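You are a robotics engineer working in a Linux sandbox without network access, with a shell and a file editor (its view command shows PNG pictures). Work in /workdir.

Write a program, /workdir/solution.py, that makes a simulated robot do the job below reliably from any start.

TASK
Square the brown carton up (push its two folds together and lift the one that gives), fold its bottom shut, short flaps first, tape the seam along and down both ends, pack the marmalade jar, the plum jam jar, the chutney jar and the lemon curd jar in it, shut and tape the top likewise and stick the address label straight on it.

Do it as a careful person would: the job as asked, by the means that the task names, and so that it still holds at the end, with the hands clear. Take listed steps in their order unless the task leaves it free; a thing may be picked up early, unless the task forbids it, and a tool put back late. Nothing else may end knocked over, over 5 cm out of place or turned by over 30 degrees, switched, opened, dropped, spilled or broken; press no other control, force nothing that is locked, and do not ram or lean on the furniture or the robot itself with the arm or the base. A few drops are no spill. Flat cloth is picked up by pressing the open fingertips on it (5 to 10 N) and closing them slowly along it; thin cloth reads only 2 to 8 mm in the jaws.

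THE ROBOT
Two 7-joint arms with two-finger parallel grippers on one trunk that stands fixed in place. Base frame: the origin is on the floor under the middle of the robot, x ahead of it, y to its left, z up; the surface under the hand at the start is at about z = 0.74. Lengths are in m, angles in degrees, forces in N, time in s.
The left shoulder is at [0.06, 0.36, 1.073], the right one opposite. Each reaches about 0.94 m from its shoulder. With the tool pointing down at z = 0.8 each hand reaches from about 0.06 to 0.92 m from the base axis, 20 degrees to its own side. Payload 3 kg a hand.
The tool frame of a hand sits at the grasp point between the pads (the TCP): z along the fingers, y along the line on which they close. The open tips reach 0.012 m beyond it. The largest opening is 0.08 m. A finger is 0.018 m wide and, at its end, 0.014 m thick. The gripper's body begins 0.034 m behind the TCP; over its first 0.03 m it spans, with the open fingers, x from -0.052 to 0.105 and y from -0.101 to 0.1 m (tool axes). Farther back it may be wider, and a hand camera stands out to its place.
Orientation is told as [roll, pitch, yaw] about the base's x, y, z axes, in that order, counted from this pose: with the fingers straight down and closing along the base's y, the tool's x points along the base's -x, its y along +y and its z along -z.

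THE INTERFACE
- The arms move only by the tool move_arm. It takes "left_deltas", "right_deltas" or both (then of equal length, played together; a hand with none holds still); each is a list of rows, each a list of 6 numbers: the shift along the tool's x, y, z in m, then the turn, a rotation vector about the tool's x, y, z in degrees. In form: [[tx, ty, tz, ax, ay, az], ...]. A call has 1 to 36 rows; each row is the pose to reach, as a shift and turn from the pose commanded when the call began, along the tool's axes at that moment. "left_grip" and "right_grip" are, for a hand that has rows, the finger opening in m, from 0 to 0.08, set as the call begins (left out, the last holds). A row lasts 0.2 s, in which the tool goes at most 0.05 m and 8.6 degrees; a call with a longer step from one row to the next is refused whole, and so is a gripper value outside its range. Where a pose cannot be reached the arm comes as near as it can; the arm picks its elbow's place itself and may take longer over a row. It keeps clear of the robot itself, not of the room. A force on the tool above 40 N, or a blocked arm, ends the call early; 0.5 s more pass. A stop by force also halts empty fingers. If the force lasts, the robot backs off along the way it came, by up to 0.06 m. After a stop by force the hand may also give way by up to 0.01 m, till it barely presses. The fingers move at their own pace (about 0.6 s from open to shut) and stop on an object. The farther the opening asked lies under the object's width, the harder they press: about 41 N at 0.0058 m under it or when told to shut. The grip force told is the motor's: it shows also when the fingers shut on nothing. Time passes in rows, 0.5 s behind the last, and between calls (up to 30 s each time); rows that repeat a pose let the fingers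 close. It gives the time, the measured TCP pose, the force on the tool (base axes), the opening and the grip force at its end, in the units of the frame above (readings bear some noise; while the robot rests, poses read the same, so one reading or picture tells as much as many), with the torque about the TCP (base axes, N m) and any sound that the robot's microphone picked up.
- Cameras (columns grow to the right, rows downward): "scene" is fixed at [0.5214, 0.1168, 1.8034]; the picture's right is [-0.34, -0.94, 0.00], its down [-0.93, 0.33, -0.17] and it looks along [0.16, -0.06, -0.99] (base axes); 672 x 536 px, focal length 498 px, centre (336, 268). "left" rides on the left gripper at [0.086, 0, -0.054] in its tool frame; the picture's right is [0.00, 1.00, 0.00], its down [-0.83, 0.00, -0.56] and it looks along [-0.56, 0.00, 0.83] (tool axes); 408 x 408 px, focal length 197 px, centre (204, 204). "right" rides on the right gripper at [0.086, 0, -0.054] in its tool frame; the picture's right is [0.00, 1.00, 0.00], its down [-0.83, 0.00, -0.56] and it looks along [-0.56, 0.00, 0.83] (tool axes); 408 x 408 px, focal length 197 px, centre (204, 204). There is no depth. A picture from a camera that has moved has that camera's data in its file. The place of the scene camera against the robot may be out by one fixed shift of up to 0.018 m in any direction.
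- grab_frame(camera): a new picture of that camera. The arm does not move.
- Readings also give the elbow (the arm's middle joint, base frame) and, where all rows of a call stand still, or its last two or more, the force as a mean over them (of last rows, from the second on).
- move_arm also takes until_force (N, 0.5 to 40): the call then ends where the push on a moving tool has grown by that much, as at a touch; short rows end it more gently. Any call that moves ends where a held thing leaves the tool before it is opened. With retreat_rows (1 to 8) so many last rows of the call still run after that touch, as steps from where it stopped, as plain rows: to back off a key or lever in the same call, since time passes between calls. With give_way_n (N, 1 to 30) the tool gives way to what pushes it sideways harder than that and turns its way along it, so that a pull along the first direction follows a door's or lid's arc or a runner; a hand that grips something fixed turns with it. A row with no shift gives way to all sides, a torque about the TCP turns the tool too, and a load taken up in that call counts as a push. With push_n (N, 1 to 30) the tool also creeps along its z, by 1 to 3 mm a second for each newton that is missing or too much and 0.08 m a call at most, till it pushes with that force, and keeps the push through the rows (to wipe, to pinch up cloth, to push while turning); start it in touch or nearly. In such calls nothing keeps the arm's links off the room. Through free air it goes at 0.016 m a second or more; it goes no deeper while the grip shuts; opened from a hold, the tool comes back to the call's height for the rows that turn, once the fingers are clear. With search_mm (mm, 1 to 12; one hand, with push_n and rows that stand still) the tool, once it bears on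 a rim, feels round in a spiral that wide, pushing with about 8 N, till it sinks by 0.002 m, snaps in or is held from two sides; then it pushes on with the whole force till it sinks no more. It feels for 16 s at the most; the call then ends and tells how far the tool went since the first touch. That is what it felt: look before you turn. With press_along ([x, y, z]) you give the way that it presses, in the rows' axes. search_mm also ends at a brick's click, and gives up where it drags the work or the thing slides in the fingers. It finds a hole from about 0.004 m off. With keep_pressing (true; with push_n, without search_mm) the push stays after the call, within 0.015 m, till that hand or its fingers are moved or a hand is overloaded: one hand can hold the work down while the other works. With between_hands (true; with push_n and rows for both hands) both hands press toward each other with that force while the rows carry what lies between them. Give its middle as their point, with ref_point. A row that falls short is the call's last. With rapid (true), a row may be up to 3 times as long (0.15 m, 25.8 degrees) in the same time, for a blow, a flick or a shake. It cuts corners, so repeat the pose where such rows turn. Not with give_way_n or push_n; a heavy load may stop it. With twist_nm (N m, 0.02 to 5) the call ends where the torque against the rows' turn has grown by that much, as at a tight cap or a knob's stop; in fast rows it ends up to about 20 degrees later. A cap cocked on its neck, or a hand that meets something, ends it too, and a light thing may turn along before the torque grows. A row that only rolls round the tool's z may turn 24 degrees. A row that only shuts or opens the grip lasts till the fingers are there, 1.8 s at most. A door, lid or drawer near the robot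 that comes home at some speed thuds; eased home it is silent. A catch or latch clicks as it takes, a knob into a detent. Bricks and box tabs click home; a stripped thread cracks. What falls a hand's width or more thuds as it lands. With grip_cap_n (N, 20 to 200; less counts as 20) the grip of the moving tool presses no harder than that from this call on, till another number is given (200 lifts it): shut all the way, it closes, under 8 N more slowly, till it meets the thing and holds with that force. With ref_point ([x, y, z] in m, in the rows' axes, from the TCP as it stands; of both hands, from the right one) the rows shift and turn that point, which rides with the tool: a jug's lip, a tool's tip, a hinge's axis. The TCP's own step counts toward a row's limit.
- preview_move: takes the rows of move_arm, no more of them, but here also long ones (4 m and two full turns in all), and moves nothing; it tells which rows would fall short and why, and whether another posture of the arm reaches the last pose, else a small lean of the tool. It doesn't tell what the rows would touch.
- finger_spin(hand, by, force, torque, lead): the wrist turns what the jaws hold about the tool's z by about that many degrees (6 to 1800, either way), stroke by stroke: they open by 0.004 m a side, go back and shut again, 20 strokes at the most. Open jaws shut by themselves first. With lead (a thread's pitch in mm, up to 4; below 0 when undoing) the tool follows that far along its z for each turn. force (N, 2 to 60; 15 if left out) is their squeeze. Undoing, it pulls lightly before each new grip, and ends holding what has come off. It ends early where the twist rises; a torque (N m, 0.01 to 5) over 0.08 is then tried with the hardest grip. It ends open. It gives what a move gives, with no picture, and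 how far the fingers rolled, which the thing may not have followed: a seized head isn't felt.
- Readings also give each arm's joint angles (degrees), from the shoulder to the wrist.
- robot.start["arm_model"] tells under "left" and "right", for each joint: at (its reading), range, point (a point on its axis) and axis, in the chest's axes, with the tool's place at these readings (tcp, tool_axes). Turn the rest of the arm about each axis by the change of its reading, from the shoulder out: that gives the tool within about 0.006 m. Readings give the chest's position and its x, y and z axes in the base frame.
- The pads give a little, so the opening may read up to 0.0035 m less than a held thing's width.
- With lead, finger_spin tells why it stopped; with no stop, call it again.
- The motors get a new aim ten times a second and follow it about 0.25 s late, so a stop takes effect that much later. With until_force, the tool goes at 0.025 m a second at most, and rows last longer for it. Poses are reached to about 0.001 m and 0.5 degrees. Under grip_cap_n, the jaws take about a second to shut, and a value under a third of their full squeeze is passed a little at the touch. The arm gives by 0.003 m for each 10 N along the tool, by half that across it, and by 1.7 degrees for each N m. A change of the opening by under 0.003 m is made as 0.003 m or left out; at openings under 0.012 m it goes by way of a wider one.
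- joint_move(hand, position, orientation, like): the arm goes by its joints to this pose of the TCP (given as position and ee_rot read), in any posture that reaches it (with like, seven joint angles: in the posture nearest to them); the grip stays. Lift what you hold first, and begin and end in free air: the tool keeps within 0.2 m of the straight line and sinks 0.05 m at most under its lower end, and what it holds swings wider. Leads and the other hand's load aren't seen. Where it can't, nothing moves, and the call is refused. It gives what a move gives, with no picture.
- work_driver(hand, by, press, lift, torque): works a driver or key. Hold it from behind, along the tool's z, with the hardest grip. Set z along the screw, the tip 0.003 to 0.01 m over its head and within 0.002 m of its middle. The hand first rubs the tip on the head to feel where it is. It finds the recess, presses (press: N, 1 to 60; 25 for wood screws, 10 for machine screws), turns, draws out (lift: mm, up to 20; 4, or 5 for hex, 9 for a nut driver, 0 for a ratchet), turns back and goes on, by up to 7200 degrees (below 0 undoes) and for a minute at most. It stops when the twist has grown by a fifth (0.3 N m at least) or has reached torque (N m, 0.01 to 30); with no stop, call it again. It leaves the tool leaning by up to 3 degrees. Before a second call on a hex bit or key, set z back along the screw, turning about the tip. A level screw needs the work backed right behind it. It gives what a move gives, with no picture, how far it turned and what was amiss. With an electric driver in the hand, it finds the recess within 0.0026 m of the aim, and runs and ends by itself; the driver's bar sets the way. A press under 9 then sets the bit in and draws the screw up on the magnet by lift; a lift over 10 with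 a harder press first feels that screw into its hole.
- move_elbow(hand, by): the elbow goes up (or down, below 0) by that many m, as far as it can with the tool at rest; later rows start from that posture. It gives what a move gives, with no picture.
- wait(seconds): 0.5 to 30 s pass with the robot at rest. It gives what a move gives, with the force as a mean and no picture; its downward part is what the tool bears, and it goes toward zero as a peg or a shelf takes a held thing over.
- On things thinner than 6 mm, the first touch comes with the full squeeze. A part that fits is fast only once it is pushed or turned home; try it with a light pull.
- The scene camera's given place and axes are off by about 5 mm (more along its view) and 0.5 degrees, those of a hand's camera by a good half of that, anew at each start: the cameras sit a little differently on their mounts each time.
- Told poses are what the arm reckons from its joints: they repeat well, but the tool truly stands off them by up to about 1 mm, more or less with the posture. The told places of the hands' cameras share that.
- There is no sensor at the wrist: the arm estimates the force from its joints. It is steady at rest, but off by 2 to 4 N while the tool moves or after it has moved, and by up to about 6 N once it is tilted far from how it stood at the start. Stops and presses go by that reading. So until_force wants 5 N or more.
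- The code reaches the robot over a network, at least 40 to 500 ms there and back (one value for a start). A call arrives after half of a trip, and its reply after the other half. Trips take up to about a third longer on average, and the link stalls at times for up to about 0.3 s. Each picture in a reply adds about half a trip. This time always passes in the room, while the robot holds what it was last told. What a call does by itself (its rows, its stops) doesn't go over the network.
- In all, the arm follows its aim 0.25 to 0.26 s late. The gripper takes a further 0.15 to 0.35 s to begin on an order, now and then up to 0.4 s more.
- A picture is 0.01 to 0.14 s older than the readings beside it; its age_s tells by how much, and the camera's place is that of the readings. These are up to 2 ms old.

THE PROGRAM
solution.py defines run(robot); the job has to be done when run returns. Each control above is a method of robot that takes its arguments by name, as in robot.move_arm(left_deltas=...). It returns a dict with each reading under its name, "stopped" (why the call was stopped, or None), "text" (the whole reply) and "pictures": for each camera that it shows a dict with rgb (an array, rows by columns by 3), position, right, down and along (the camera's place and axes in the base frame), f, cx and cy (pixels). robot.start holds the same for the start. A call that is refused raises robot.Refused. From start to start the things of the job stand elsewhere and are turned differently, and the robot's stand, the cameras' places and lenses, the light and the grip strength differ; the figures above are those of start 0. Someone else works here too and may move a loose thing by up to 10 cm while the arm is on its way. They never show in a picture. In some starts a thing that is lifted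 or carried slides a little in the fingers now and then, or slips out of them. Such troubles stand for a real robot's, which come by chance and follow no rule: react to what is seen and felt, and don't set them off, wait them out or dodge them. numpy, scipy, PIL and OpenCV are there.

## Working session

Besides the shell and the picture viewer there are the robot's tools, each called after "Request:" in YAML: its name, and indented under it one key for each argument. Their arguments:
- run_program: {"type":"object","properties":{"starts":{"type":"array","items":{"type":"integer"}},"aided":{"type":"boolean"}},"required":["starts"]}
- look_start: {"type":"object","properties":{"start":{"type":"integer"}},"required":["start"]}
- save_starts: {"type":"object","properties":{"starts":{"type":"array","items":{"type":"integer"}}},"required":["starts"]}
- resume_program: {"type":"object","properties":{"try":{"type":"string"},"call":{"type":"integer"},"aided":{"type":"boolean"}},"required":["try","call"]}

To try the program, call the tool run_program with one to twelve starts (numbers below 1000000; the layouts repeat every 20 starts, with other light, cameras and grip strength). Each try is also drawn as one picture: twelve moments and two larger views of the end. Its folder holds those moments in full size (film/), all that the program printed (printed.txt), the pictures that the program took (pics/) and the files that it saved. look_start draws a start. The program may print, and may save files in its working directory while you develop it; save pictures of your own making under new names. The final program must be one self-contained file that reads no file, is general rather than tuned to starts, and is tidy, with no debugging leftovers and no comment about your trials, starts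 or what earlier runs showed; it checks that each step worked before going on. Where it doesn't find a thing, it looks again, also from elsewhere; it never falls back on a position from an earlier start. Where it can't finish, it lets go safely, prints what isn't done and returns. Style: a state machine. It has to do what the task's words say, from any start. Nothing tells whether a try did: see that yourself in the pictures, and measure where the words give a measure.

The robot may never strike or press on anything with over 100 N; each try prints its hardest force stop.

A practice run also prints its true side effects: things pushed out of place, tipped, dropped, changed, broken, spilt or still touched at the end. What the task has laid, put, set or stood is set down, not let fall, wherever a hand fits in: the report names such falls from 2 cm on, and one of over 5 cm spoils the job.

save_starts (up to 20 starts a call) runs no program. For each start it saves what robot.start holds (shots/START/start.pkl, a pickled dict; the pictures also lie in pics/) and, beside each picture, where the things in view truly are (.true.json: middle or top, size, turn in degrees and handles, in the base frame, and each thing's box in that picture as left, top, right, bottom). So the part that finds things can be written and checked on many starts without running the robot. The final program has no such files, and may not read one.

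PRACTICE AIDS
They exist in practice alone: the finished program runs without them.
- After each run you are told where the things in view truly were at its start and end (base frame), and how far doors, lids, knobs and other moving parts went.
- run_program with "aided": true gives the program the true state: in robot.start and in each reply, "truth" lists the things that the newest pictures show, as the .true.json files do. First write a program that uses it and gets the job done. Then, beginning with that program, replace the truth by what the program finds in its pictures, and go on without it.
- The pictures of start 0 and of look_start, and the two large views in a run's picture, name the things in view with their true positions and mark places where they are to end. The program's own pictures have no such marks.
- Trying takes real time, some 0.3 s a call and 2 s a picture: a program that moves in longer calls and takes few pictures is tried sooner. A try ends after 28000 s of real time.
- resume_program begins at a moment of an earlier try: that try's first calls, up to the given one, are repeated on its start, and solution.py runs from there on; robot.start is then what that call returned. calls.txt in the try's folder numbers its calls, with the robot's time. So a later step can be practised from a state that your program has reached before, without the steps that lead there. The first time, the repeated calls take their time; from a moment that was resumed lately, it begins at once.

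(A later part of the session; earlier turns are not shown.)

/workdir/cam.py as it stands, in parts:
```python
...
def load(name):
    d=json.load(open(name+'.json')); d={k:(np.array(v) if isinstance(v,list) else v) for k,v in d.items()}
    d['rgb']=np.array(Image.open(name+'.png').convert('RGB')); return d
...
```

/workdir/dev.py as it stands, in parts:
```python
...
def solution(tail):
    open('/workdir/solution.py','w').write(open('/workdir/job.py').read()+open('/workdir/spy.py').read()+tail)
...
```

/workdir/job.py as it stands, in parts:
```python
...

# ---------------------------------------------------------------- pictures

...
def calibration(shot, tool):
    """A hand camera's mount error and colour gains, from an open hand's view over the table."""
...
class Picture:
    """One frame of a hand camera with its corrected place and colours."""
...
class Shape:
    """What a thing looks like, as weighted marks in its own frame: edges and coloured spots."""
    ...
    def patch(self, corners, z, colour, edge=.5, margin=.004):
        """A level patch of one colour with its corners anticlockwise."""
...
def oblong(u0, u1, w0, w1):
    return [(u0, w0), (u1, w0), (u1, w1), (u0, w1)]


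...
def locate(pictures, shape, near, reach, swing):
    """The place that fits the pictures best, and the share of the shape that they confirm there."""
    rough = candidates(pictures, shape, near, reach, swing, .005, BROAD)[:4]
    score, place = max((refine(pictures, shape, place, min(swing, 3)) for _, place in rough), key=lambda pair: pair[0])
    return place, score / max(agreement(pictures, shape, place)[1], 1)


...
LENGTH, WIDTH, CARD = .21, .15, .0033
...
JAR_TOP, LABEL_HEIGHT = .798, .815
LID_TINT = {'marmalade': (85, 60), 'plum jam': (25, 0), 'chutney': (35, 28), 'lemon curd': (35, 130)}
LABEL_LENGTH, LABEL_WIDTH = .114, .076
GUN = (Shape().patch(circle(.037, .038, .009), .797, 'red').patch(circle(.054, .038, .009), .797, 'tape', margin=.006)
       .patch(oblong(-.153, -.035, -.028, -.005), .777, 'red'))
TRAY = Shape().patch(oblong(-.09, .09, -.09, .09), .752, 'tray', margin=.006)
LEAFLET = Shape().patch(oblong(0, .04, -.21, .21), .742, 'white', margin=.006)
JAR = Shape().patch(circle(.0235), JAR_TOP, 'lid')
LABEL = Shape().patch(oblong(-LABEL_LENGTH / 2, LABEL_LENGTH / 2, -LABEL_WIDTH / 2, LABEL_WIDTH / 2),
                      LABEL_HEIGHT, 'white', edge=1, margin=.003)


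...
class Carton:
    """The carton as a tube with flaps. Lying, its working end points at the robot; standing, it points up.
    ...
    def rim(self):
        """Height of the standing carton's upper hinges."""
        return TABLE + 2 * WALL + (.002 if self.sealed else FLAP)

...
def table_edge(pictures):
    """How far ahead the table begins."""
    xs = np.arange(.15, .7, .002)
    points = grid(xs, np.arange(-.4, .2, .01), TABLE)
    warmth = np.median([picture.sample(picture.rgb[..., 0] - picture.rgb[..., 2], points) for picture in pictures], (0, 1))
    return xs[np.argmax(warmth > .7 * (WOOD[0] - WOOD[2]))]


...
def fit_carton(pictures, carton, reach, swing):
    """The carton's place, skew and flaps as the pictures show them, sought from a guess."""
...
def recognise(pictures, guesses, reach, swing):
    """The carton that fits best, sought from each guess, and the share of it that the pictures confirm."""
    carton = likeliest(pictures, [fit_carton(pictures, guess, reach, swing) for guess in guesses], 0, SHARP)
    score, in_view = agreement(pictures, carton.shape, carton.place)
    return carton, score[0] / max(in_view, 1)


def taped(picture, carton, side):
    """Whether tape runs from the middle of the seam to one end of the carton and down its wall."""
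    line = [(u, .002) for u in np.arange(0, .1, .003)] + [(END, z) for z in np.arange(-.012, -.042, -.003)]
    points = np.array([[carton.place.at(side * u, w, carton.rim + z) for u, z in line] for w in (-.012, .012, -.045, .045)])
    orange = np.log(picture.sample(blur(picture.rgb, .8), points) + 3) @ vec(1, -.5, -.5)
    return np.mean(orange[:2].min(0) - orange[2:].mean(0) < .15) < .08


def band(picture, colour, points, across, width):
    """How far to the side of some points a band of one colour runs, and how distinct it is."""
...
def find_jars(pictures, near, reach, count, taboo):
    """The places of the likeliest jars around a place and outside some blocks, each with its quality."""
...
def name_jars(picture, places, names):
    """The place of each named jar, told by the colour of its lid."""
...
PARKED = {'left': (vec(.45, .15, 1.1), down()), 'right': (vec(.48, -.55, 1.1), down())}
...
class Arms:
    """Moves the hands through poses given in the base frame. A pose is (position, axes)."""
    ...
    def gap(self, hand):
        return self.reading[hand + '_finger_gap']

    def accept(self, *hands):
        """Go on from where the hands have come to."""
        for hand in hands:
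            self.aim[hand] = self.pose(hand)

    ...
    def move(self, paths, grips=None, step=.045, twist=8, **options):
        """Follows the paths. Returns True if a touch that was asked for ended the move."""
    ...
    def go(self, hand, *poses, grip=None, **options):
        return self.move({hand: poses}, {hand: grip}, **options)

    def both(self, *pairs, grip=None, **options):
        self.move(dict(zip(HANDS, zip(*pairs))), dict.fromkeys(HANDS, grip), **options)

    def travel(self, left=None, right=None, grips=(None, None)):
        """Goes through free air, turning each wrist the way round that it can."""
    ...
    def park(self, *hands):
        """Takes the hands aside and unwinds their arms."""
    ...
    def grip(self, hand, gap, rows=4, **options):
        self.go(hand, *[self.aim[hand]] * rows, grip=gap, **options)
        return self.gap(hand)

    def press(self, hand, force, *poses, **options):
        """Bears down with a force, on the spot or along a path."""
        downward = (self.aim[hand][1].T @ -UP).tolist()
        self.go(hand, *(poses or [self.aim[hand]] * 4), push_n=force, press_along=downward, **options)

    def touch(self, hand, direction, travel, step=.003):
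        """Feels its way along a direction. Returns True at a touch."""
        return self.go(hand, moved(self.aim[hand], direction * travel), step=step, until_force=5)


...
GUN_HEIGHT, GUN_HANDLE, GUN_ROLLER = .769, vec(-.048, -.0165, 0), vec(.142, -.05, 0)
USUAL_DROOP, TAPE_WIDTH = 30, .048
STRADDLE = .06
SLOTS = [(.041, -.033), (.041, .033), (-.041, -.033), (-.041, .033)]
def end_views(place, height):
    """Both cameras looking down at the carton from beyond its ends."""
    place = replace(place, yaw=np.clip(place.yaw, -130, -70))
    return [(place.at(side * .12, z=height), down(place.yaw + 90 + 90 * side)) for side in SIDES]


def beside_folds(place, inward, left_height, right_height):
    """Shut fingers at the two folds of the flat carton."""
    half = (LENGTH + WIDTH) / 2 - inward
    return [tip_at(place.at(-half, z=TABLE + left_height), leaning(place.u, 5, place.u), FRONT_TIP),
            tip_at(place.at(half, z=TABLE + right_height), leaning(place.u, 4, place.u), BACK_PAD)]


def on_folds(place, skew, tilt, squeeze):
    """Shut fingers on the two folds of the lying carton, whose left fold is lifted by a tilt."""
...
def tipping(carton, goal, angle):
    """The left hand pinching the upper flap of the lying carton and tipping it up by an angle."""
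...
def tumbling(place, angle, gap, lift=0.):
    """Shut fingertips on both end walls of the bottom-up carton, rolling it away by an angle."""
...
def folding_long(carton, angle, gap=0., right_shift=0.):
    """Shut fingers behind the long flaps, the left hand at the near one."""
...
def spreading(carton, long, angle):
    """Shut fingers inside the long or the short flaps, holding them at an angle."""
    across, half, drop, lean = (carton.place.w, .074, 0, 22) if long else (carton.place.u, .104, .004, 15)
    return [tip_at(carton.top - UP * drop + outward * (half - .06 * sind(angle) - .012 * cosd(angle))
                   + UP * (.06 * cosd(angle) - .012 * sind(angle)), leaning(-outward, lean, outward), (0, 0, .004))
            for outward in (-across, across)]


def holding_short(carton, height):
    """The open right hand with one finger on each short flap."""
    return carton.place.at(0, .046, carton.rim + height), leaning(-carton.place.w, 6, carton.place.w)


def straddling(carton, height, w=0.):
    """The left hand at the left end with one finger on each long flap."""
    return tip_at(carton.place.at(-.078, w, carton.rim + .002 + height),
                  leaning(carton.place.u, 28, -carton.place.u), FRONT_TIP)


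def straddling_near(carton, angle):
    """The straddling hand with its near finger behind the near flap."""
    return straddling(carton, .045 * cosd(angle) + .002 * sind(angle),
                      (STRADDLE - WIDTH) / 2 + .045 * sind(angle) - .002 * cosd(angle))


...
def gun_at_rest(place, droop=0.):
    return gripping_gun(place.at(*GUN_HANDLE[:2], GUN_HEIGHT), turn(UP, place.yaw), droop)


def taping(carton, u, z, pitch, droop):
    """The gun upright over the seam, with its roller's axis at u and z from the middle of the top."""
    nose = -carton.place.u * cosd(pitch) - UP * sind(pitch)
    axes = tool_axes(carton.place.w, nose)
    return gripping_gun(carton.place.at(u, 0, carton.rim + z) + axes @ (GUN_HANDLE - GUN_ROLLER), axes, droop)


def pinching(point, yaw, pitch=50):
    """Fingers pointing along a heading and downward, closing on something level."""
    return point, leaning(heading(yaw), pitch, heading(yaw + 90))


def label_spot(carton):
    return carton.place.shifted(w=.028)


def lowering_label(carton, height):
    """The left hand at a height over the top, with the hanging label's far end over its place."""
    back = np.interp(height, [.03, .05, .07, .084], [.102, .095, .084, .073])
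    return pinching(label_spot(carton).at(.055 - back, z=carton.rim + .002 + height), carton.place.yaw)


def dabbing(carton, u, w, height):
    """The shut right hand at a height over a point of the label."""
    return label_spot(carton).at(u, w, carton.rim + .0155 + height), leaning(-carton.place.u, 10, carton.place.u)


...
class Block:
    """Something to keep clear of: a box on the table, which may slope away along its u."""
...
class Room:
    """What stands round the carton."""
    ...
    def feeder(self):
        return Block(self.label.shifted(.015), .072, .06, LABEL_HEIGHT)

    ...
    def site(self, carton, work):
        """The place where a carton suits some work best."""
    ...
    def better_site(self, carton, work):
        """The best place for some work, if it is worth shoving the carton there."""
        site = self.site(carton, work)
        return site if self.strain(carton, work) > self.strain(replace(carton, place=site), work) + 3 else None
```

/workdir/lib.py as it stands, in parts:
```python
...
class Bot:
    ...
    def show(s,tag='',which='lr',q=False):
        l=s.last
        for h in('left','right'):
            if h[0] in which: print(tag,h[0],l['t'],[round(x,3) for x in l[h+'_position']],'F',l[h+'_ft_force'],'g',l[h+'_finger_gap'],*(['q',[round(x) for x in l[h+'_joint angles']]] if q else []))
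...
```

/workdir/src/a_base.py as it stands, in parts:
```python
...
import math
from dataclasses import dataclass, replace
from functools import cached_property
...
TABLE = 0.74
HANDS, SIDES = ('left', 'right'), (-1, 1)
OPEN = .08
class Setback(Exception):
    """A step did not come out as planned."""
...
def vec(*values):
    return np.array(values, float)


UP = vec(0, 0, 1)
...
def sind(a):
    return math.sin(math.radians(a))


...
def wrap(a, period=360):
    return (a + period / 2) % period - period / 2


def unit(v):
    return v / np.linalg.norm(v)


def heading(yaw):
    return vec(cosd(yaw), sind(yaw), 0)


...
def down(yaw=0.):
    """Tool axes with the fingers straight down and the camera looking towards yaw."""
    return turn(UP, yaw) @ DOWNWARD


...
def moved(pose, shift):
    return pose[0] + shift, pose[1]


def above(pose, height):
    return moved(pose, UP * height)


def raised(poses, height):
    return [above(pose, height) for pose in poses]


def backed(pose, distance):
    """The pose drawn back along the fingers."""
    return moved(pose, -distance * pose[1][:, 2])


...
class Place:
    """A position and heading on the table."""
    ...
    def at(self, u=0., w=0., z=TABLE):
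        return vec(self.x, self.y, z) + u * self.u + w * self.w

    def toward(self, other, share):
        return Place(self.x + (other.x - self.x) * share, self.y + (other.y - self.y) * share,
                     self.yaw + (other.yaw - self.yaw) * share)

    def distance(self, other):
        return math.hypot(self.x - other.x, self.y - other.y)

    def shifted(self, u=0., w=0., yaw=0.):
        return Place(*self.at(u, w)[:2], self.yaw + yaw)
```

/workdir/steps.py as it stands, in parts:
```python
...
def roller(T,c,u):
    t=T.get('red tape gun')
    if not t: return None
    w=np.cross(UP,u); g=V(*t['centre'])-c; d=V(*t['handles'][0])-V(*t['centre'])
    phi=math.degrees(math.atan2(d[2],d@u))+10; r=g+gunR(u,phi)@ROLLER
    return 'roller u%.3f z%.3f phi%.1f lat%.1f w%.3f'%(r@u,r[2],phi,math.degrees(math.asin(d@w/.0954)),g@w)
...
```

```bash
cd /workdir; cat > src/h_job.py <<'EOF'


# ---------------------------------------------------------------- the job

STATIONS = [(vec(.38, .2, 1.2), vec(.38, -.32, 1.2)), (vec(.55, .2, 1.15), vec(.55, -.32, 1.15)),
            (vec(.33, .1, 1.1), vec(.33, -.42, 1.1))]
STAGES = ('square the carton up', 'fold and tape its bottom', 'pack the jars', 'shut and tape its top', 'stick the label on')
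MOST_TRIES = 9


class Job:
    """A state machine. Each state is a method that returns the next one's name.

    A state that moves the carton leaves guesses of how it may now lie or stand. The state 'inspect' looks,
    finds which came true and chooses from that what to do next, so a step that failed is done again.
    """

    def __init__(self, robot):
        self.robot = robot
        self.arms = Arms(robot)
        self.first_view = robot.start['pictures']['right'], self.arms.pose('right')
        self.cameras = {}
        self.room = self.carton = self.goal = None
        self.guesses = []
        self.history = []
        self.stage = 0
        self.loads = {}
        self.droop = USUAL_DROOP
        self.right_taped = False
        self.free_slots = list(SLOTS)

    def run(self):
        state = 'survey'
        while state != 'done':
            self.history.append((state, self.stage))
            if state != 'inspect' and self.tries(state) > MOST_TRIES or self.tries('recover') > MOST_TRIES:
                return self.give_up()
            try:
                state = getattr(self, state)()
            except (Setback, self.robot.Refused) as trouble:
                print(f'{state}: {trouble}')
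                state = 'recover'
        print('The carton is packed, taped and labelled.')

    def tries(self, state):
        return self.history.count((state, self.stage))

    def expect(self, **changes):
        """Notes what the carton should come to; it may also stay as it is."""
        self.guesses = [replace(self.carton, **changes), self.carton]

    # ------------------------------------------------------------ looking

    def look(self, hand):
        shot, tool = self.robot.grab_frame(camera=hand)['pictures'][hand], self.arms.pose(hand)
        if hand not in self.cameras:
            self.cameras[hand] = calibration(shot, tool)
        return Picture(shot, tool, self.arms.gap(hand), *self.cameras[hand])

    def overview(self, hand):
        """A picture of one side of the table, from another place after each setback."""
        station = STATIONS[self.tries('recover') % len(STATIONS)][HANDS.index(hand)]
        self.arms.travel(**{hand: (station, down())}, grips=(OPEN, OPEN))
        return self.look(hand)

    def home_in(self, hand, name, place, hover, find):
        """Hovers over a thing till it shows where it is expected, and gives that place."""
        for attempt in range(4):
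            self.arms.travel(**{hand: hover(place)}, grips=(OPEN, OPEN))
            seen = find(self.look(hand), place) or find(self.overview(hand), place)
            if not seen:
                break
            if seen.distance(place) < .012 and attempt + self.tries(name) >= 0:
                return seen
            place = seen
        raise Setback(f'the {name} is not to be found')

    def survey(self):
        left, right = (self.overview(hand) for hand in HANDS)
        flat = max((locate([right], Carton(Place()).shape, Place(x, -.22, -90), .11, 180) for x in (.42, .64)),
                   key=lambda found: found[1])
        gun = locate([right], GUN, Place(.55, -.52), .25, 60)
        tray = locate([left], TRAY, Place(.5, .15), .25, 45)
        label = locate([left], LABEL, Place(.68, .12), .22, 45)
        for name, (_, quality), least in (('carton', flat, .09), ('tape gun', gun, .25), ('tray', tray, .2), ('label', label, .18)):
            if quality < least:
                raise Setback(f'the {name} is not to be seen')
        edge = table_edge([left, right])
        leaflet, quality = locate([right, Picture(*self.first_view, OPEN, *self.cameras['right'])],
                                  LEAFLET, Place(.75, -.22), .2, 25)
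        self.room = Room(edge, leaflet if quality > .2 else Place(edge + .44, flat[0].y), tray[0], label[0], gun[0], {})
        jars = find_jars([left], tray[0], .2, len(LID_TINT), [self.room.feeder])
        self.room.jars = name_jars(left, [place for place, _ in jars], list(LID_TINT))
        self.guesses = [Carton(flat[0])]
        return 'inspect'

    def inspect(self):
        """Sees how the carton is, and so what is to be done next."""
        height = max(guess.rim + .19 if guess.standing else TABLE + .33 for guess in self.guesses)
        views = dict(zip(HANDS, end_views(self.guesses[0].place, height + .04 * (self.tries('recover') % 2))))
        views = {hand: view for hand, view in views.items() if hand not in self.loads}
        self.arms.travel(**views, grips=(OPEN, OPEN))
        pictures = {hand: self.look(hand) for hand in views}
        for reach, swing in ((.03, 20), (.15, 60)):
            carton, quality = recognise(list(pictures.values()), self.guesses, reach, swing)
            if quality > .08:
                break
        else:
            raise Setback('the carton is not to be seen')
        self.carton, self.guesses = carton, [carton]
        if not carton.standing:
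            return self.next_while_lying()
        if carton.sealed and self.free_slots:
            return self.next_while_packing(list(pictures.values()))
        return self.next_while_shutting(pictures)

    def at_site(self, work, state):
        """The state, or first a shove to a place that suits it better."""
        shoves = [done for done, _ in self.history[-6:] if done == 'shove']
        self.goal = self.room.better_site(self.carton, work) if len(shoves) < 3 else None
        return 'shove' if self.goal else state

    def next_while_lying(self):
        if self.carton.skew > 45:
            return 'stand'
        return self.at_site(at_flat_site, 'square') if self.carton.skew < 8 else 'square'

    def next_while_packing(self, pictures):
        carton, self.stage = self.carton, 2
        if max(carton.flaps[:2]) > -45:
            return 'spread_long'
        if max(carton.flaps[2:]) > -45:
            return 'spread_short'
        self.free_slots = [slot for slot in SLOTS if locate(pictures, JAR, carton.place.shifted(*slot), .01, 0)[1] < .2]
        return 'pack' if self.free_slots else 'inspect'

    def next_while_shutting(self, pictures):
        carton = self.carton
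        self.stage = max(self.stage, 3 if carton.sealed else 1)
        long, short = min(carton.flaps[:2]), min(carton.flaps[2:])
        if long > 75:
            if 'right' in pictures:
                self.right_taped = taped(pictures['right'], carton, 1)
            if not self.right_taped:
                return self.at_site(at_tape_site, 'hold_down')
            if not taped(pictures['left'], carton, -1):
                return 'turn_round'
        if self.loads:
            return 'return_gun'
        if long > 75:
            return self.next_while_labelling(pictures) if carton.sealed else self.at_site(at_tumble_site, 'tumble')
        if max(carton.flaps[:2]) < 15 and short < (50 if carton.sealed else 80):
            return 'fold_short'
        return 'shut_top' if carton.sealed else 'fold_long' if long < 33 else 'hold_down'

    def next_while_labelling(self, pictures):
        self.stage = 4
        spot = label_spot(self.carton)
        place, quality = locate(list(pictures.values()), label_shape(self.carton.rim + .002), spot, .03, 25)
        if quality < .2:
            return self.at_site(at_label_site, 'take_label')
        if abs(place.yaw - spot.yaw) > 5:
            print('The label is not straight.')
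        self.arms.park(*HANDS)
        return 'done'

    # ------------------------------------------------------------ turning the carton

    def shove(self, extra_turn=0):
        """Slides the carton to the goal with the open left hand on it. Circling lets it turn with the hand."""
        arms, start, goal = self.arms, self.carton.place, self.goal
        swing = 1.1 * (goal.yaw + extra_turn - start.yaw)
        laps = max(1, round(abs(swing) / 45), round(start.distance(goal) / .06))

        def pose(share, z):
            radius = .022 * min(1, 1.5 * laps * share, 1.5 * laps * (1 - share))
            return start.toward(goal, share).at(z=z) + radius * heading(360 * laps * share), down(swing * (share - .5) - 90)
        self.expect(place=goal)
        top = .014 + (self.carton.rim if self.carton.standing else TABLE + 2 * CARD + WIDTH * sind(self.carton.skew))
        arms.travel(pose(0, top + .12), None if self.loads else PARKED['right'], (OPEN, None))
        arms.go('left', pose(0, top + .02))
        arms.go('left', pose(0, top + .003), step=.006)
        arms.press('left', 12)
        arms.press('left', 12, *(pose(share, arms.aim['left'][0][2]) for share in np.linspace(0, 1, 9 * laps + 1)[1:]))
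        arms.go('left', above(arms.aim['left'], .1))
        return 'inspect'

    def turn_round(self):
        self.goal = self.room.site(self.carton, at_tape_site)
        self.right_taped = False
        return self.shove(180)

    def square(self):
        """Pushes the folds together, lifting the right one, and folds the tube over so that it stays open."""
        arms, place, start = self.arms, self.carton.place, self.carton.skew
        arms.travel(*raised(on_folds(place, start, 0, -.02), .15), (0, 0))
        seen = fit_carton([self.look(hand) for hand in HANDS], self.carton, .12, 30)
        if seen.place.distance(place) > .01 or abs(seen.place.yaw - place.yaw) > 4:
            self.guesses = [seen, self.carton]
            return 'inspect'
        goal = self.room.site(replace(self.carton, skew=60), at_lying_site)
        self.expect(place=goal, skew=60)
        if start < 8:
            arms.both(beside_folds(place, -.01, .025, .03))
            arms.both(beside_folds(place, -.01, .002, .009), step=.008)
            arms.both(beside_folds(place, .005, .002, .009), beside_folds(place, .005, .006, .028),
                      beside_folds(place, .009, .006, .028), step=.004)
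        else:
            arms.both(on_folds(place, start, 1, -.02), step=.02)
        opening = [on_folds(place.toward(goal, np.interp(skew, [50, 120], [0, 1])), skew,
                            np.interp(skew, [8, 25, 60, 76, 120], [1, 2, 4, 8, 28]),
                            np.interp(skew, [8, 20, 40, 80], [.018, .012, .008, .004]))
                   for skew in (*range(10, 20, 2), *range(20, 35, 3), *range(36, 121, 4)) if skew > start]
        easing = [on_folds(goal, skew, np.interp(skew, [55, 76, 120], [1, 6, 28]), 0) for skew in range(116, 54, -4)]
        arms.both(*opening, *easing, step=.02, twist=6)
        loose = [moved(pose, side * goal.u * .02) for side, pose in zip(SIDES, easing[-1])]
        arms.both(raised(loose, .02), [above(loose[0], .24), above(loose[1], .14)])
        return 'inspect'

    def stand(self):
        """Tips the lying carton up by its upper flap, so that its open end points up."""
        arms, carton = self.arms, self.carton
        goal = self.room.site(replace(carton, standing=True), at_bench)
        pinch = tipping(carton, goal, 0)
        before = moved(pinch, -.07 * unit(pinch[1][:, 2] * (1, 1, 0)) + UP * .01)
        self.expect(place=goal, standing=True)
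        arms.travel(above(before, .14), PARKED['right'], (OPEN, OPEN))
        arms.go('left', before)
        arms.go('left', pinch, step=.02)
        if not .001 < arms.grip('left', 0, rows=5) < .01:
            raise Setback('the flap is not between the fingers')
        arms.go('left', *(tipping(carton, goal, angle) for angle in np.linspace(0, 90, 19)[1:]))
        arms.grip('left', .04)
        arms.go('left', backed(arms.aim['left'], .1))
        arms.park('left')
        return 'inspect'

    def tumble(self):
        """Rolls the taped carton onto its side between the fingertips."""
        arms, start = self.arms, self.carton.place
        lying = Carton(start, sealed=True, skew=90)
        goal = self.room.site(lying, at_lying_site)
        self.guesses = [replace(lying, place=goal), self.carton]
        arms.travel(*[(start.at(side * .22, z=self.carton.rim + .14), down(start.yaw + 90)) for side in SIDES], (0, 0))
        arms.both(tumbling(start, 0, .05, .06), tumbling(start, 0, .015))
        arms.both(tumbling(start, 0, -.004), step=.005)
        arms.both(*(tumbling(start.toward(goal, angle / 90), angle, -.004, .01) for angle in range(0, 91, 10)), step=.02)
        arms.both(tumbling(goal, 90, -.004), tumbling(goal, 90, .015), step=.005)
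        arms.both(tumbling(goal, 90, .04, .14))
        arms.park(*HANDS)
        return 'inspect'

    # ------------------------------------------------------------ flaps

    def fold(self, poses, start, end):
        """Brings both hands down outside two flaps, folds them in and lets them go."""
        outside = poses(self.carton, start, .025)
        self.arms.travel(*raised(outside, .12), (OPEN, OPEN) if poses is folding_short else (0, 0))
        self.arms.both(outside)
        self.arms.both(*(poses(self.carton, angle) for angle in sweep(start, end)), step=.015)
        self.arms.both(*(poses(self.carton, angle) for angle in sweep(end, 30, 20)), step=.025)
        self.arms.both(raised(poses(self.carton, 30), .11))
        return 'inspect'

    def fold_short(self):
        """Folds the short flaps in as far as there is room, since they spring back."""
        end, rest = (120, 66) if self.carton.sealed else (168, 98)
        self.expect(skew=90, flaps=(*self.carton.flaps[:2], rest, rest))
        return self.fold(folding_short, min(self.carton.flaps[2:]), end)

    def fold_long(self):
        self.expect(flaps=(47, 47, 98, 98))
        return self.fold(folding_long, min(self.carton.flaps[:2]), 92)

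    def spread(self, long):
        """Bends two flaps outward, out of the way of the hand with a jar."""
        arms, flaps = self.arms, self.carton.flaps
        self.expect(flaps=(-69, -69, *flaps[2:]) if long else (*flaps[:2], -69, -69))
        start = max(0, *(flaps[:2] if long else flaps[2:])) + 8
        arms.travel(*raised(spreading(self.carton, long, start), .08), (0, 0))
        arms.both(*(spreading(self.carton, long, angle) for angle in sweep(start, -135)), step=.015)
        arms.both(spreading(self.carton, long, -100), raised(spreading(self.carton, long, -80), .12), step=.025)
        return 'inspect'

    def spread_long(self):
        return self.spread(True)

    def spread_short(self):
        return self.spread(False)

    def shut_top(self):
        """Folds the top's long flaps over the short ones, and ends with the left hand holding both down."""
        arms, carton = self.arms, self.carton
        near, far = carton.flaps[:2]

        def poses(angle, gap=0.):
            return folding_long(carton, angle, gap, .045)
        self.expect(flaps=(24, 24, 90, 90))
        arms.travel(above(poses(near, .02)[0], .12), holding_short(carton, .12), (0, OPEN))
        if near < 15:
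            arms.both((poses(near, .02)[0], holding_short(carton, .07)))
            arms.go('right', holding_short(carton, -.017), step=.015)
        else:
            arms.go('left', poses(near, .02)[0])
        arms.go('left', *(poses(angle)[0] for angle in sweep(near, 45)), step=.02)
        arms.go('right', holding_short(carton, .1), step=.025)
        arms.go('right', above(poses(far, .02)[1], .09), poses(far, .02)[1], grip=0)
        arms.go('right', *(poses(angle)[1] for angle in sweep(far, 45)), step=.02)
        arms.both(*(poses(angle) for angle in sweep(52, 88)), step=.015)
        arms.press('right', 12)
        arms.go('left', poses(60)[0], poses(30)[0], above(poses(15)[0], .05), step=.025)
        arms.go('left', above(straddling_near(carton, 10), .06), straddling_near(carton, 10), grip=STRADDLE)
        arms.go('left', *(straddling_near(carton, angle) for angle in sweep(20, 86)), step=.015)
        arms.press('left', 18, keep_pressing=True)
        arms.go('right', above(arms.aim['right'], .03), moved(arms.aim['right'], .14 * (UP + carton.place.u)))
        return 'take_gun'

    def hold_down(self):
        """Presses both long flaps shut with the left hand and keeps them so."""
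        arms, carton = self.arms, self.carton
        arms.travel(straddling(carton, .12), None if self.loads else PARKED['right'], (.07, None))
        arms.go('left', straddling(carton, .065))
        arms.go('left', straddling(carton, .025), step=.012)
        arms.go('left', straddling(carton, .002), step=.006, grip=.05)
        arms.press('left', 18, keep_pressing=True)
        return 'lay_tape' if self.loads else 'take_gun'

    # ------------------------------------------------------------ tape

    def take_gun(self):
        arms = self.arms

        def find(picture, near):
            found = (locate([picture], GUN, near, reach, swing) for reach, swing in ((.03, 12), (.3, 180)))
            return next((place for place, quality in found if quality > .25), None)
        place = self.home_in('right', 'tape gun', self.room.gun, lambda gun: above(gun_at_rest(gun), .14), find)
        if place.distance(self.room.gun) < .12 and not self.tries('lay_tape'):
            self.room.gun = place
        arms.go('right', above(gun_at_rest(place), .03), grip=.06)
        arms.go('right', gun_at_rest(place), step=.015)
        if not .017 < arms.grip('right', 0, rows=5) < .028:
            raise Setback('the handle is not between the fingers')
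        self.droop = USUAL_DROOP
        self.loads['right'] = gun_at_rest(self.room.gun, self.droop)
        arms.go('right', above(gun_at_rest(place), .12), step=.02)
        arms.go('right', above(gun_at_rest(place), .3))
        return 'lay_tape'

    def lay_tape(self):
        """Rolls tape from just left of the seam's middle to the right end, and down that end."""
        arms, carton = self.arms, self.carton

        def roller(u, z, pitch):
            return taping(carton, u, z, pitch, self.droop)

        def roller_is():
            offset = arms.aim['right'][0] - roller(0, 0, self.pitch)[0]
            return offset @ carton.place.u, offset[2]
        self.expect(flaps=(90, 90, 90, 90))
        arms.go('right', roller(.25, .1, 55), roller(.1, .07, 55))
        self.centre_gun()
        arms.go('right', roller(-.02, .028, 55), step=.007)
        if not arms.touch('right', -UP, .028):
            raise Setback('the roller does not meet the top')
        z = (arms.aim['right'][0] - roller(0, 0, 55)[0])[2] - .0025
        arms.go('right', roller(-.02, z, 55), roller(-.02, z, 55), roller(.097, z, 55), step=.008)
        arms.go('right', roller(.105, .03, 50), roller(.136, .02, 25), roller(.136, -.002, 12), step=.012, twist=6)
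        if not arms.touch('right', -carton.place.u, .034):
            raise Setback('the roller does not meet the end wall')
        u = (arms.aim['right'][0] - roller(0, 0, 12)[0]) @ carton.place.u - .0045
        arms.go('right', roller(u, -.002, 12), roller(u, -.002, 12), roller(u, -.05, 12), step=.005)
        arms.go('right', roller(.14, -.05, 12), roller(.22, -.02, 35), roller(.28, .06, 55), step=.025, twist=6)
        arms.go('left', above(arms.aim['left'], .1))
        self.right_taped = True
        return 'inspect'

    def centre_gun(self):
        """Brings the roller over the seam. The left camera sees from its tape how far the gun has drooped."""
        place = self.carton.place
        for _ in range(4):
            self.arms.go('right', taping(self.carton, -.02, .04, 55, self.droop))
            face = [place.at(-.032, 0, self.carton.rim + z) for z in np.arange(.038, .06, .002)]
            offset, clearness = band(self.look('left'), 'tape', face, place.w, TAPE_WIDTH)
            if clearness < .3:
                break
            if abs(offset) < .004:
                self.loads['right'] = gun_at_rest(self.room.gun, self.droop)
                return
            self.droop -= math.degrees(offset / (GUN_ROLLER - GUN_HANDLE)[0])
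        raise Setback('the gun does not come over the seam')

    def return_gun(self):
        self.put_back('right')
        return 'inspect'

    def put_back(self, hand):
        """Sets what a hand holds down where it was taken from."""
        arms, pose = self.arms, self.loads[hand]
        arms.travel(**{hand: above(pose, .27)})
        arms.go(hand, above(pose, .035))
        arms.go(hand, above(pose, .012), step=.008)
        arms.touch(hand, -UP, .02, step=.002)
        arms.grip(hand, .06)
        del self.loads[hand]
        arms.go(hand, backed(arms.aim[hand], .08), above(backed(arms.aim[hand], .08), .18))
        arms.park(hand)

    # ------------------------------------------------------------ jars

    def pack(self):
        """Takes the next jar by its lid and lowers it into a free slot till the hand meets the rim."""
        arms, carton, jars = self.arms, self.carton, self.room.jars
        if not jars:
            raise Setback('a jar is missing from the carton')
        name, axes = next(iter(jars)), down(carton.place.yaw + 90)
        taboo = [self.room.feeder, Block(carton.place, LENGTH / 2, WIDTH / 2, 1)]

        def find(picture, near):
            found = find_jars([picture], near, .02, 1, taboo)
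            if found[0][1] < .25:
                others = [Block(place, .02, .02, 1) for other, place in jars.items() if other != name]
                found = find_jars([picture], near, .25, 1, taboo + others)
            return found[0][0] if found[0][1] > .25 else None
        arms.travel((jars[name].at(z=1), axes), PARKED['right'])
        jars[name] = self.home_in('left', name + ' jar', jars[name], lambda jar: (jar.at(z=.91), axes), find)
        pick = jars[name].at(z=JAR_TOP - .003), axes
        arms.go('left', above(pick, .035), grip=.068)
        arms.go('left', pick, step=.015)
        if not .041 < arms.grip('left', 0) < .052:
            raise Setback('the jar is not between the fingers')
        self.loads['left'] = pick
        slot = carton.place.at(*self.free_slots[0], carton.rim), axes
        arms.go('left', above(pick, .05), above(pick, .16), step=.03)
        arms.go('left', above(slot, .115), above(slot, .02))
        arms.go('left', above(slot, -.026), step=.012)
        arms.touch('left', -UP, .01, step=.002)
        arms.grip('left', .056)
        del self.loads['left'], jars[name]
        arms.go('left', above(slot, .12))
        return 'inspect'

    # ------------------------------------------------------------ label

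    def take_label(self):
        """Pinches the label's free end and peels it off the feeder."""
        arms = self.arms

        def find(picture, near):
            place, quality = locate([picture], LABEL, near, .12, 30)
            return place if quality > .18 else None
        arms.travel((self.room.label.at(-.08, z=1.03), down(self.room.label.yaw)), PARKED['right'])
        label = self.room.label = self.home_in('left', 'label', self.room.label,
                                               lambda place: (place.at(-.03, z=.98), down(place.yaw)), find)
        pinch = backed(pinching(label.at(.017 - LABEL_LENGTH / 2, z=LABEL_HEIGHT + .001), label.yaw), .012)
        arms.go('left', above(backed(pinch, .06), .1), backed(pinch, .04), grip=.04)
        arms.go('left', pinch, step=.012)
        arms.grip('left', 0)
        arms.go('left', above(backed(pinch, .03), .02), step=.008)
        arms.go('left', above(backed(pinch, .08), .14), step=.02)
        return 'stick_label'

    def stick_label(self):
        """Lays the label from its far end on, which the right hand pins while the left one lets go."""
        arms, carton = self.arms, self.carton
        u = carton.place.u
        arms.travel(lowering_label(carton, .18), dabbing(carton, .13, 0, .1), (None, OPEN))
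        arms.go('left', lowering_label(carton, .12))
        self.look('right')
        arms.move({'left': [lowering_label(carton, .088)], 'right': [arms.aim['right']]}, {'right': 0}, step=.015)
        arms.go('left', *(lowering_label(carton, height) for height in (.07, .05, .03)), step=.006)
        self.dab(.04, 0)
        arms.grip('left', .012, rows=3)
        arms.go('left', moved(arms.aim['left'], UP * .008 - u * .02), moved(arms.aim['left'], UP * .03 - u * .05), step=.006)
        arms.go('left', moved(arms.aim['left'], UP * .12 - u * .08))
        for spot in ((0, 0), (-.04, -.018), (-.04, .018)):
            arms.go('right', above(arms.aim['right'], .015))
            self.dab(*spot)
        arms.go('right', above(arms.aim['right'], .1))
        return 'inspect'

    def dab(self, u, w):
        self.arms.go('right', dabbing(self.carton, u, w, .015), step=.03)
        if not self.arms.touch('right', -UP, .025):
            raise Setback('the fingers do not meet the top')

    # ------------------------------------------------------------ trouble

    def recover(self):
        """Frees the hands, so that a fresh look can tell how to go on."""
        arms = self.arms
        arms.accept(*HANDS)
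        self.loads = {hand: pose for hand, pose in self.loads.items() if arms.gap(hand) > .012}
        for hand in reversed(HANDS):
            if hand not in self.loads:
                arms.grip(hand, min(OPEN, arms.gap(hand) + .012), rows=2)
                arms.go(hand, backed(arms.aim[hand], .03), step=.01)
            arms.go(hand, above(arms.aim[hand], max(.02, 1.06 - arms.aim[hand][0][2])), step=.03)
        for hand in list(self.loads):
            self.put_back(hand)
        arms.park(*HANDS)
        return 'inspect' if self.guesses else 'survey'

    def give_up(self):
        with suppress(Setback, self.robot.Refused):
            self.recover()
        print('Not done:', ', '.join(STAGES[self.stage:]))


def run(robot):
    Job(robot).run()
EOF
python3 - <<'EOF'
p='/workdir/src/h_job.py'; s=open(p).read()
s=s.replace('''
        def roller_is():
            offset = arms.aim['right'][0] - roller(0, 0, self.pitch)[0]
            return offset @ carton.place.u, offset[2]
''','').replace(" and attempt + self.tries(name) >= 0","").replace("for attempt in range(4):\n            self.arms.travel(**{hand: hover","for _ in range(4):\n            self.arms.travel(**{hand: hover")
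open(p,'w').write(s)
p='/workdir/src/a_base.py'; s=open(p).read()
s=s.replace("from dataclasses","from contextlib import suppress\nfrom dataclasses")
s=s.replace('''def unit(v):''','''def sweep(start, end, step=10):
    """Angles from start to end, a step apart at the most."""
    return np.linspace(start, end, math.ceil(abs(end - start) / step) + 1)


def unit(v):''')
open(p,'w').write(s)
p='/workdir/src/d_things.py'; s=open(p).read()
s=s.replace('''LABEL = Shape().patch(oblong(-LABEL_LENGTH / 2, LABEL_LENGTH / 2, -LABEL_WIDTH / 2, LABEL_WIDTH / 2),
                      LABEL_HEIGHT, 'white', edge=1, margin=.003)
''','''

def label_shape(height):
    corners = oblong(-LABEL_LENGTH / 2, LABEL_LENGTH / 2, -LABEL_WIDTH / 2, LABEL_WIDTH / 2)
    return Shape().patch(corners, height, 'white', edge=1, margin=.003)


LABEL = label_shape(LABEL_HEIGHT)
''')
open(p,'w').write(s)
EOF
cat > spy.py <<'EOF'


# ==== development harness (not part of the program)
import pickle as _pk, traceback as _tb, time as _time
def _true(T):
    """what the truth list says of the carton"""
    o={}
    for k in('bottom','top'):
        P=[T.get('brown carton %s %s flap'%(s,k)) for s in('front','back','left','right')]
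        for a,b in((0,1),(2,3)):
            if P[a] and P[b] and 'pivot' in P[a]:
                o.setdefault(k+'_c',np.round((np.array(P[a]['pivot'])+P[b]['pivot'])/2,4).tolist())
        for p in P[:2]:
            if p and 'axis' in p: o['yaw']=round(wrap(math.degrees(math.atan2(p['axis'][1],p['axis'][0]))+90,180)-90,1)
        o[k]=[p and round(p['now']) for p in P]
    for n,s in(('left wall',0),('right wall',0),('back wall',1)):
        if 'brown carton '+n in T: v=T['brown carton '+n]['now']; o['skew']=round(180-v if s else v)
    return o
class _Spy:
    def __init__(s,r,n=0):
        s.r=r; s.start=r.start; s.Refused=r.Refused; s.log=[]; s.last=r.start; s.T={}; s.tag=''; s.n=n; s.out=open('trace.txt','w',buffering=1)
    def say(s,*a): print(*a,file=s.out)
    def __getattr__(s,k):
        f=getattr(s.r,k)
        def g(**a):
            try: x=f(**a)
            except s.r.Refused as e: s.say('  REFUSED',k,e); raise
            s.n+=1
            if k!='preview_move' and k!='grab_frame':
                s.last=x; s.T={}
                hs=[h for h in('left','right') if h+'_deltas' in a or a.get('hand')==h]
                s.say('   %d t%.1f %s'%(s.n,x['t'],k[0]),*['%s %s F%s g%.4f q%s'%(h[0].upper(),np.round(x[h+'_position'],3).tolist(),x[h+'_ft_force'],x[h+'_finger_gap'],[round(q) for q in x[h+'_joint angles']]) for h in hs],
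                      *[l for l in x['text'].split('\n') if 'heard' in l or 'out of reach' in l],('STOP '+x['stopped'][:200]) if x['stopped'] else '')
            if k=='grab_frame':
                T={t['name']:t for t in x.get('truth') or []}; s.T.update(T); h=a['camera']
                s.log.append(dict(cam=h,t=s.last['t'],truth=T,tag=s.tag,n=s.n,shot=dict(x['pictures'][h]),reading={q:v for q,v in s.last.items() if q.startswith(('left_','right_'))},
                                  guesses=[(g.place.x,g.place.y,g.place.yaw,g.standing,g.sealed,g.skew,g.flaps) for g in s.job.guesses]))
                _pk.dump(s.log[-1],open('shot_%03d.pkl'%s.n,'wb'))
            return x
        return g
def _plain(v):
    if isinstance(v,Carton): return ('Carton',[_plain(getattr(v,k)) for k in('place','standing','sealed','skew','flaps')])
    if isinstance(v,Place): return ('Place',[v.x,v.y,v.yaw])
    if isinstance(v,Room): return ('Room',[_plain(getattr(v,k)) for k in('edge','leaflet','tray','label','gun','jars')])
    if isinstance(v,dict): return ('dict',{k:_plain(x) for k,x in v.items()})
    if isinstance(v,list): return ('list',[_plain(x) for x in v])
    return ('raw',v)
def _rich(p):
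    k,v=p
    if k=='Place': return Place(*v)
    if k in('Carton','Room'): return globals()[k](*map(_rich,v))
    if k=='dict': return {a:_rich(x) for a,x in v.items()}
    return [_rich(x) for x in v] if k=='list' else v
def _show(c): return '(%.4f %.4f %.1f) %s%s skew %.0f flaps %s'%(c.place.x,c.place.y,c.place.yaw,'standing' if c.standing else 'lying',' sealed' if c.sealed else '',c.skew,np.round(c.flaps).astype(int).tolist())
class _Halt(Exception): pass
def _drive(robot,resume=None,until=None,setbacks=3):
    snap=resume and _pk.load(open('/workdir/runs/%s/state_%03d.pkl'%resume,'rb'))
    spy=_Spy(robot,resume[1] if resume else 0)
    if snap: spy.start=dict(snap['reading'],pictures={'right':None}); spy.last=snap['reading']
    job=spy.job=Job(spy)
    if snap:
        vars(job).update(_rich(snap['job'])); job.arms.aim=snap['aim']; job.history.pop()
        first=[snap['state']]; real=job.survey
        job.survey=lambda:first.pop() if first else real()
    G=globals()
    def logged(name,show):
        f=G[name]
        def g(*a,**k):
            t=_time.time(); r=f(*a,**k); spy.say('  .',name,show(r,*a),'%.1fs'%(_time.time()-t)); return r
        G[name]=g
    logged('recognise',lambda r,*a:'%s q%.3f\n       true %s'%(_show(r[0]),r[1],_true(spy.T)))
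    logged('locate',lambda r,*a:'(%.4f %.4f %.1f) q%.2f'%(r[0].x,r[0].y,r[0].yaw,r[1]))
    logged('band',lambda r,*a:np.round(r,4)); logged('taped',lambda r,*a:(a[2],r))
    depth=[0]
    def watch(name):
        f=getattr(job,name)
        def g(*a):
            if not depth[0]:
                spy.tag=name; spy.say('== %s call %d t%.0f'%(name,spy.n,spy.last['t']))
                _pk.dump(dict(state=name,aim=job.arms.aim,reading={k:v for k,v in job.arms.reading.items() if k not in('pictures','truth')},
                              job=_plain({k:v for k,v in vars(job).items() if k not in('robot','arms','first_view') and not callable(v)})),open('state_%03d.pkl'%spy.n,'wb'))
                if until and until(name,job) or name=='recover' and sum(h[0]=='recover' for h in job.history)>setbacks: raise _Halt(name)
            depth[0]+=1
            try: return f(*a)
            except Setback as e: spy.say('  SETBACK',e); raise
            finally: depth[0]-=1
        setattr(job,name,g)
    for name in 'survey inspect shove turn_round square stand tumble fold_short fold_long spread_long spread_short shut_top hold_down take_gun lay_tape return_gun pack take_label stick_label recover'.split():
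        if not(snap and name=='survey'): watch(name)
    try: job.run()
    except _Halt as e: print('halted at',e,'call',spy.n)
    except Exception: spy.say(_tb.format_exc()); print(_tb.format_exc()[-600:])
    print(' '.join(h[0] for h in job.history if h[0]!='inspect'))
EOF
cat > mk.py <<'EOF'
import sys
from dev import *
solution('def run(robot): _drive(robot%s)\n'%(''.join(','+a for a in sys.argv[1:])))
EOF
python3 mk.py "until=lambda n,j:n=='take_gun'" setbacks=0; python3 -m pyflakes job.py 2>&1 | head; python3 -c "import solution"
```

```text
python3.13: No module named pyflakes
```

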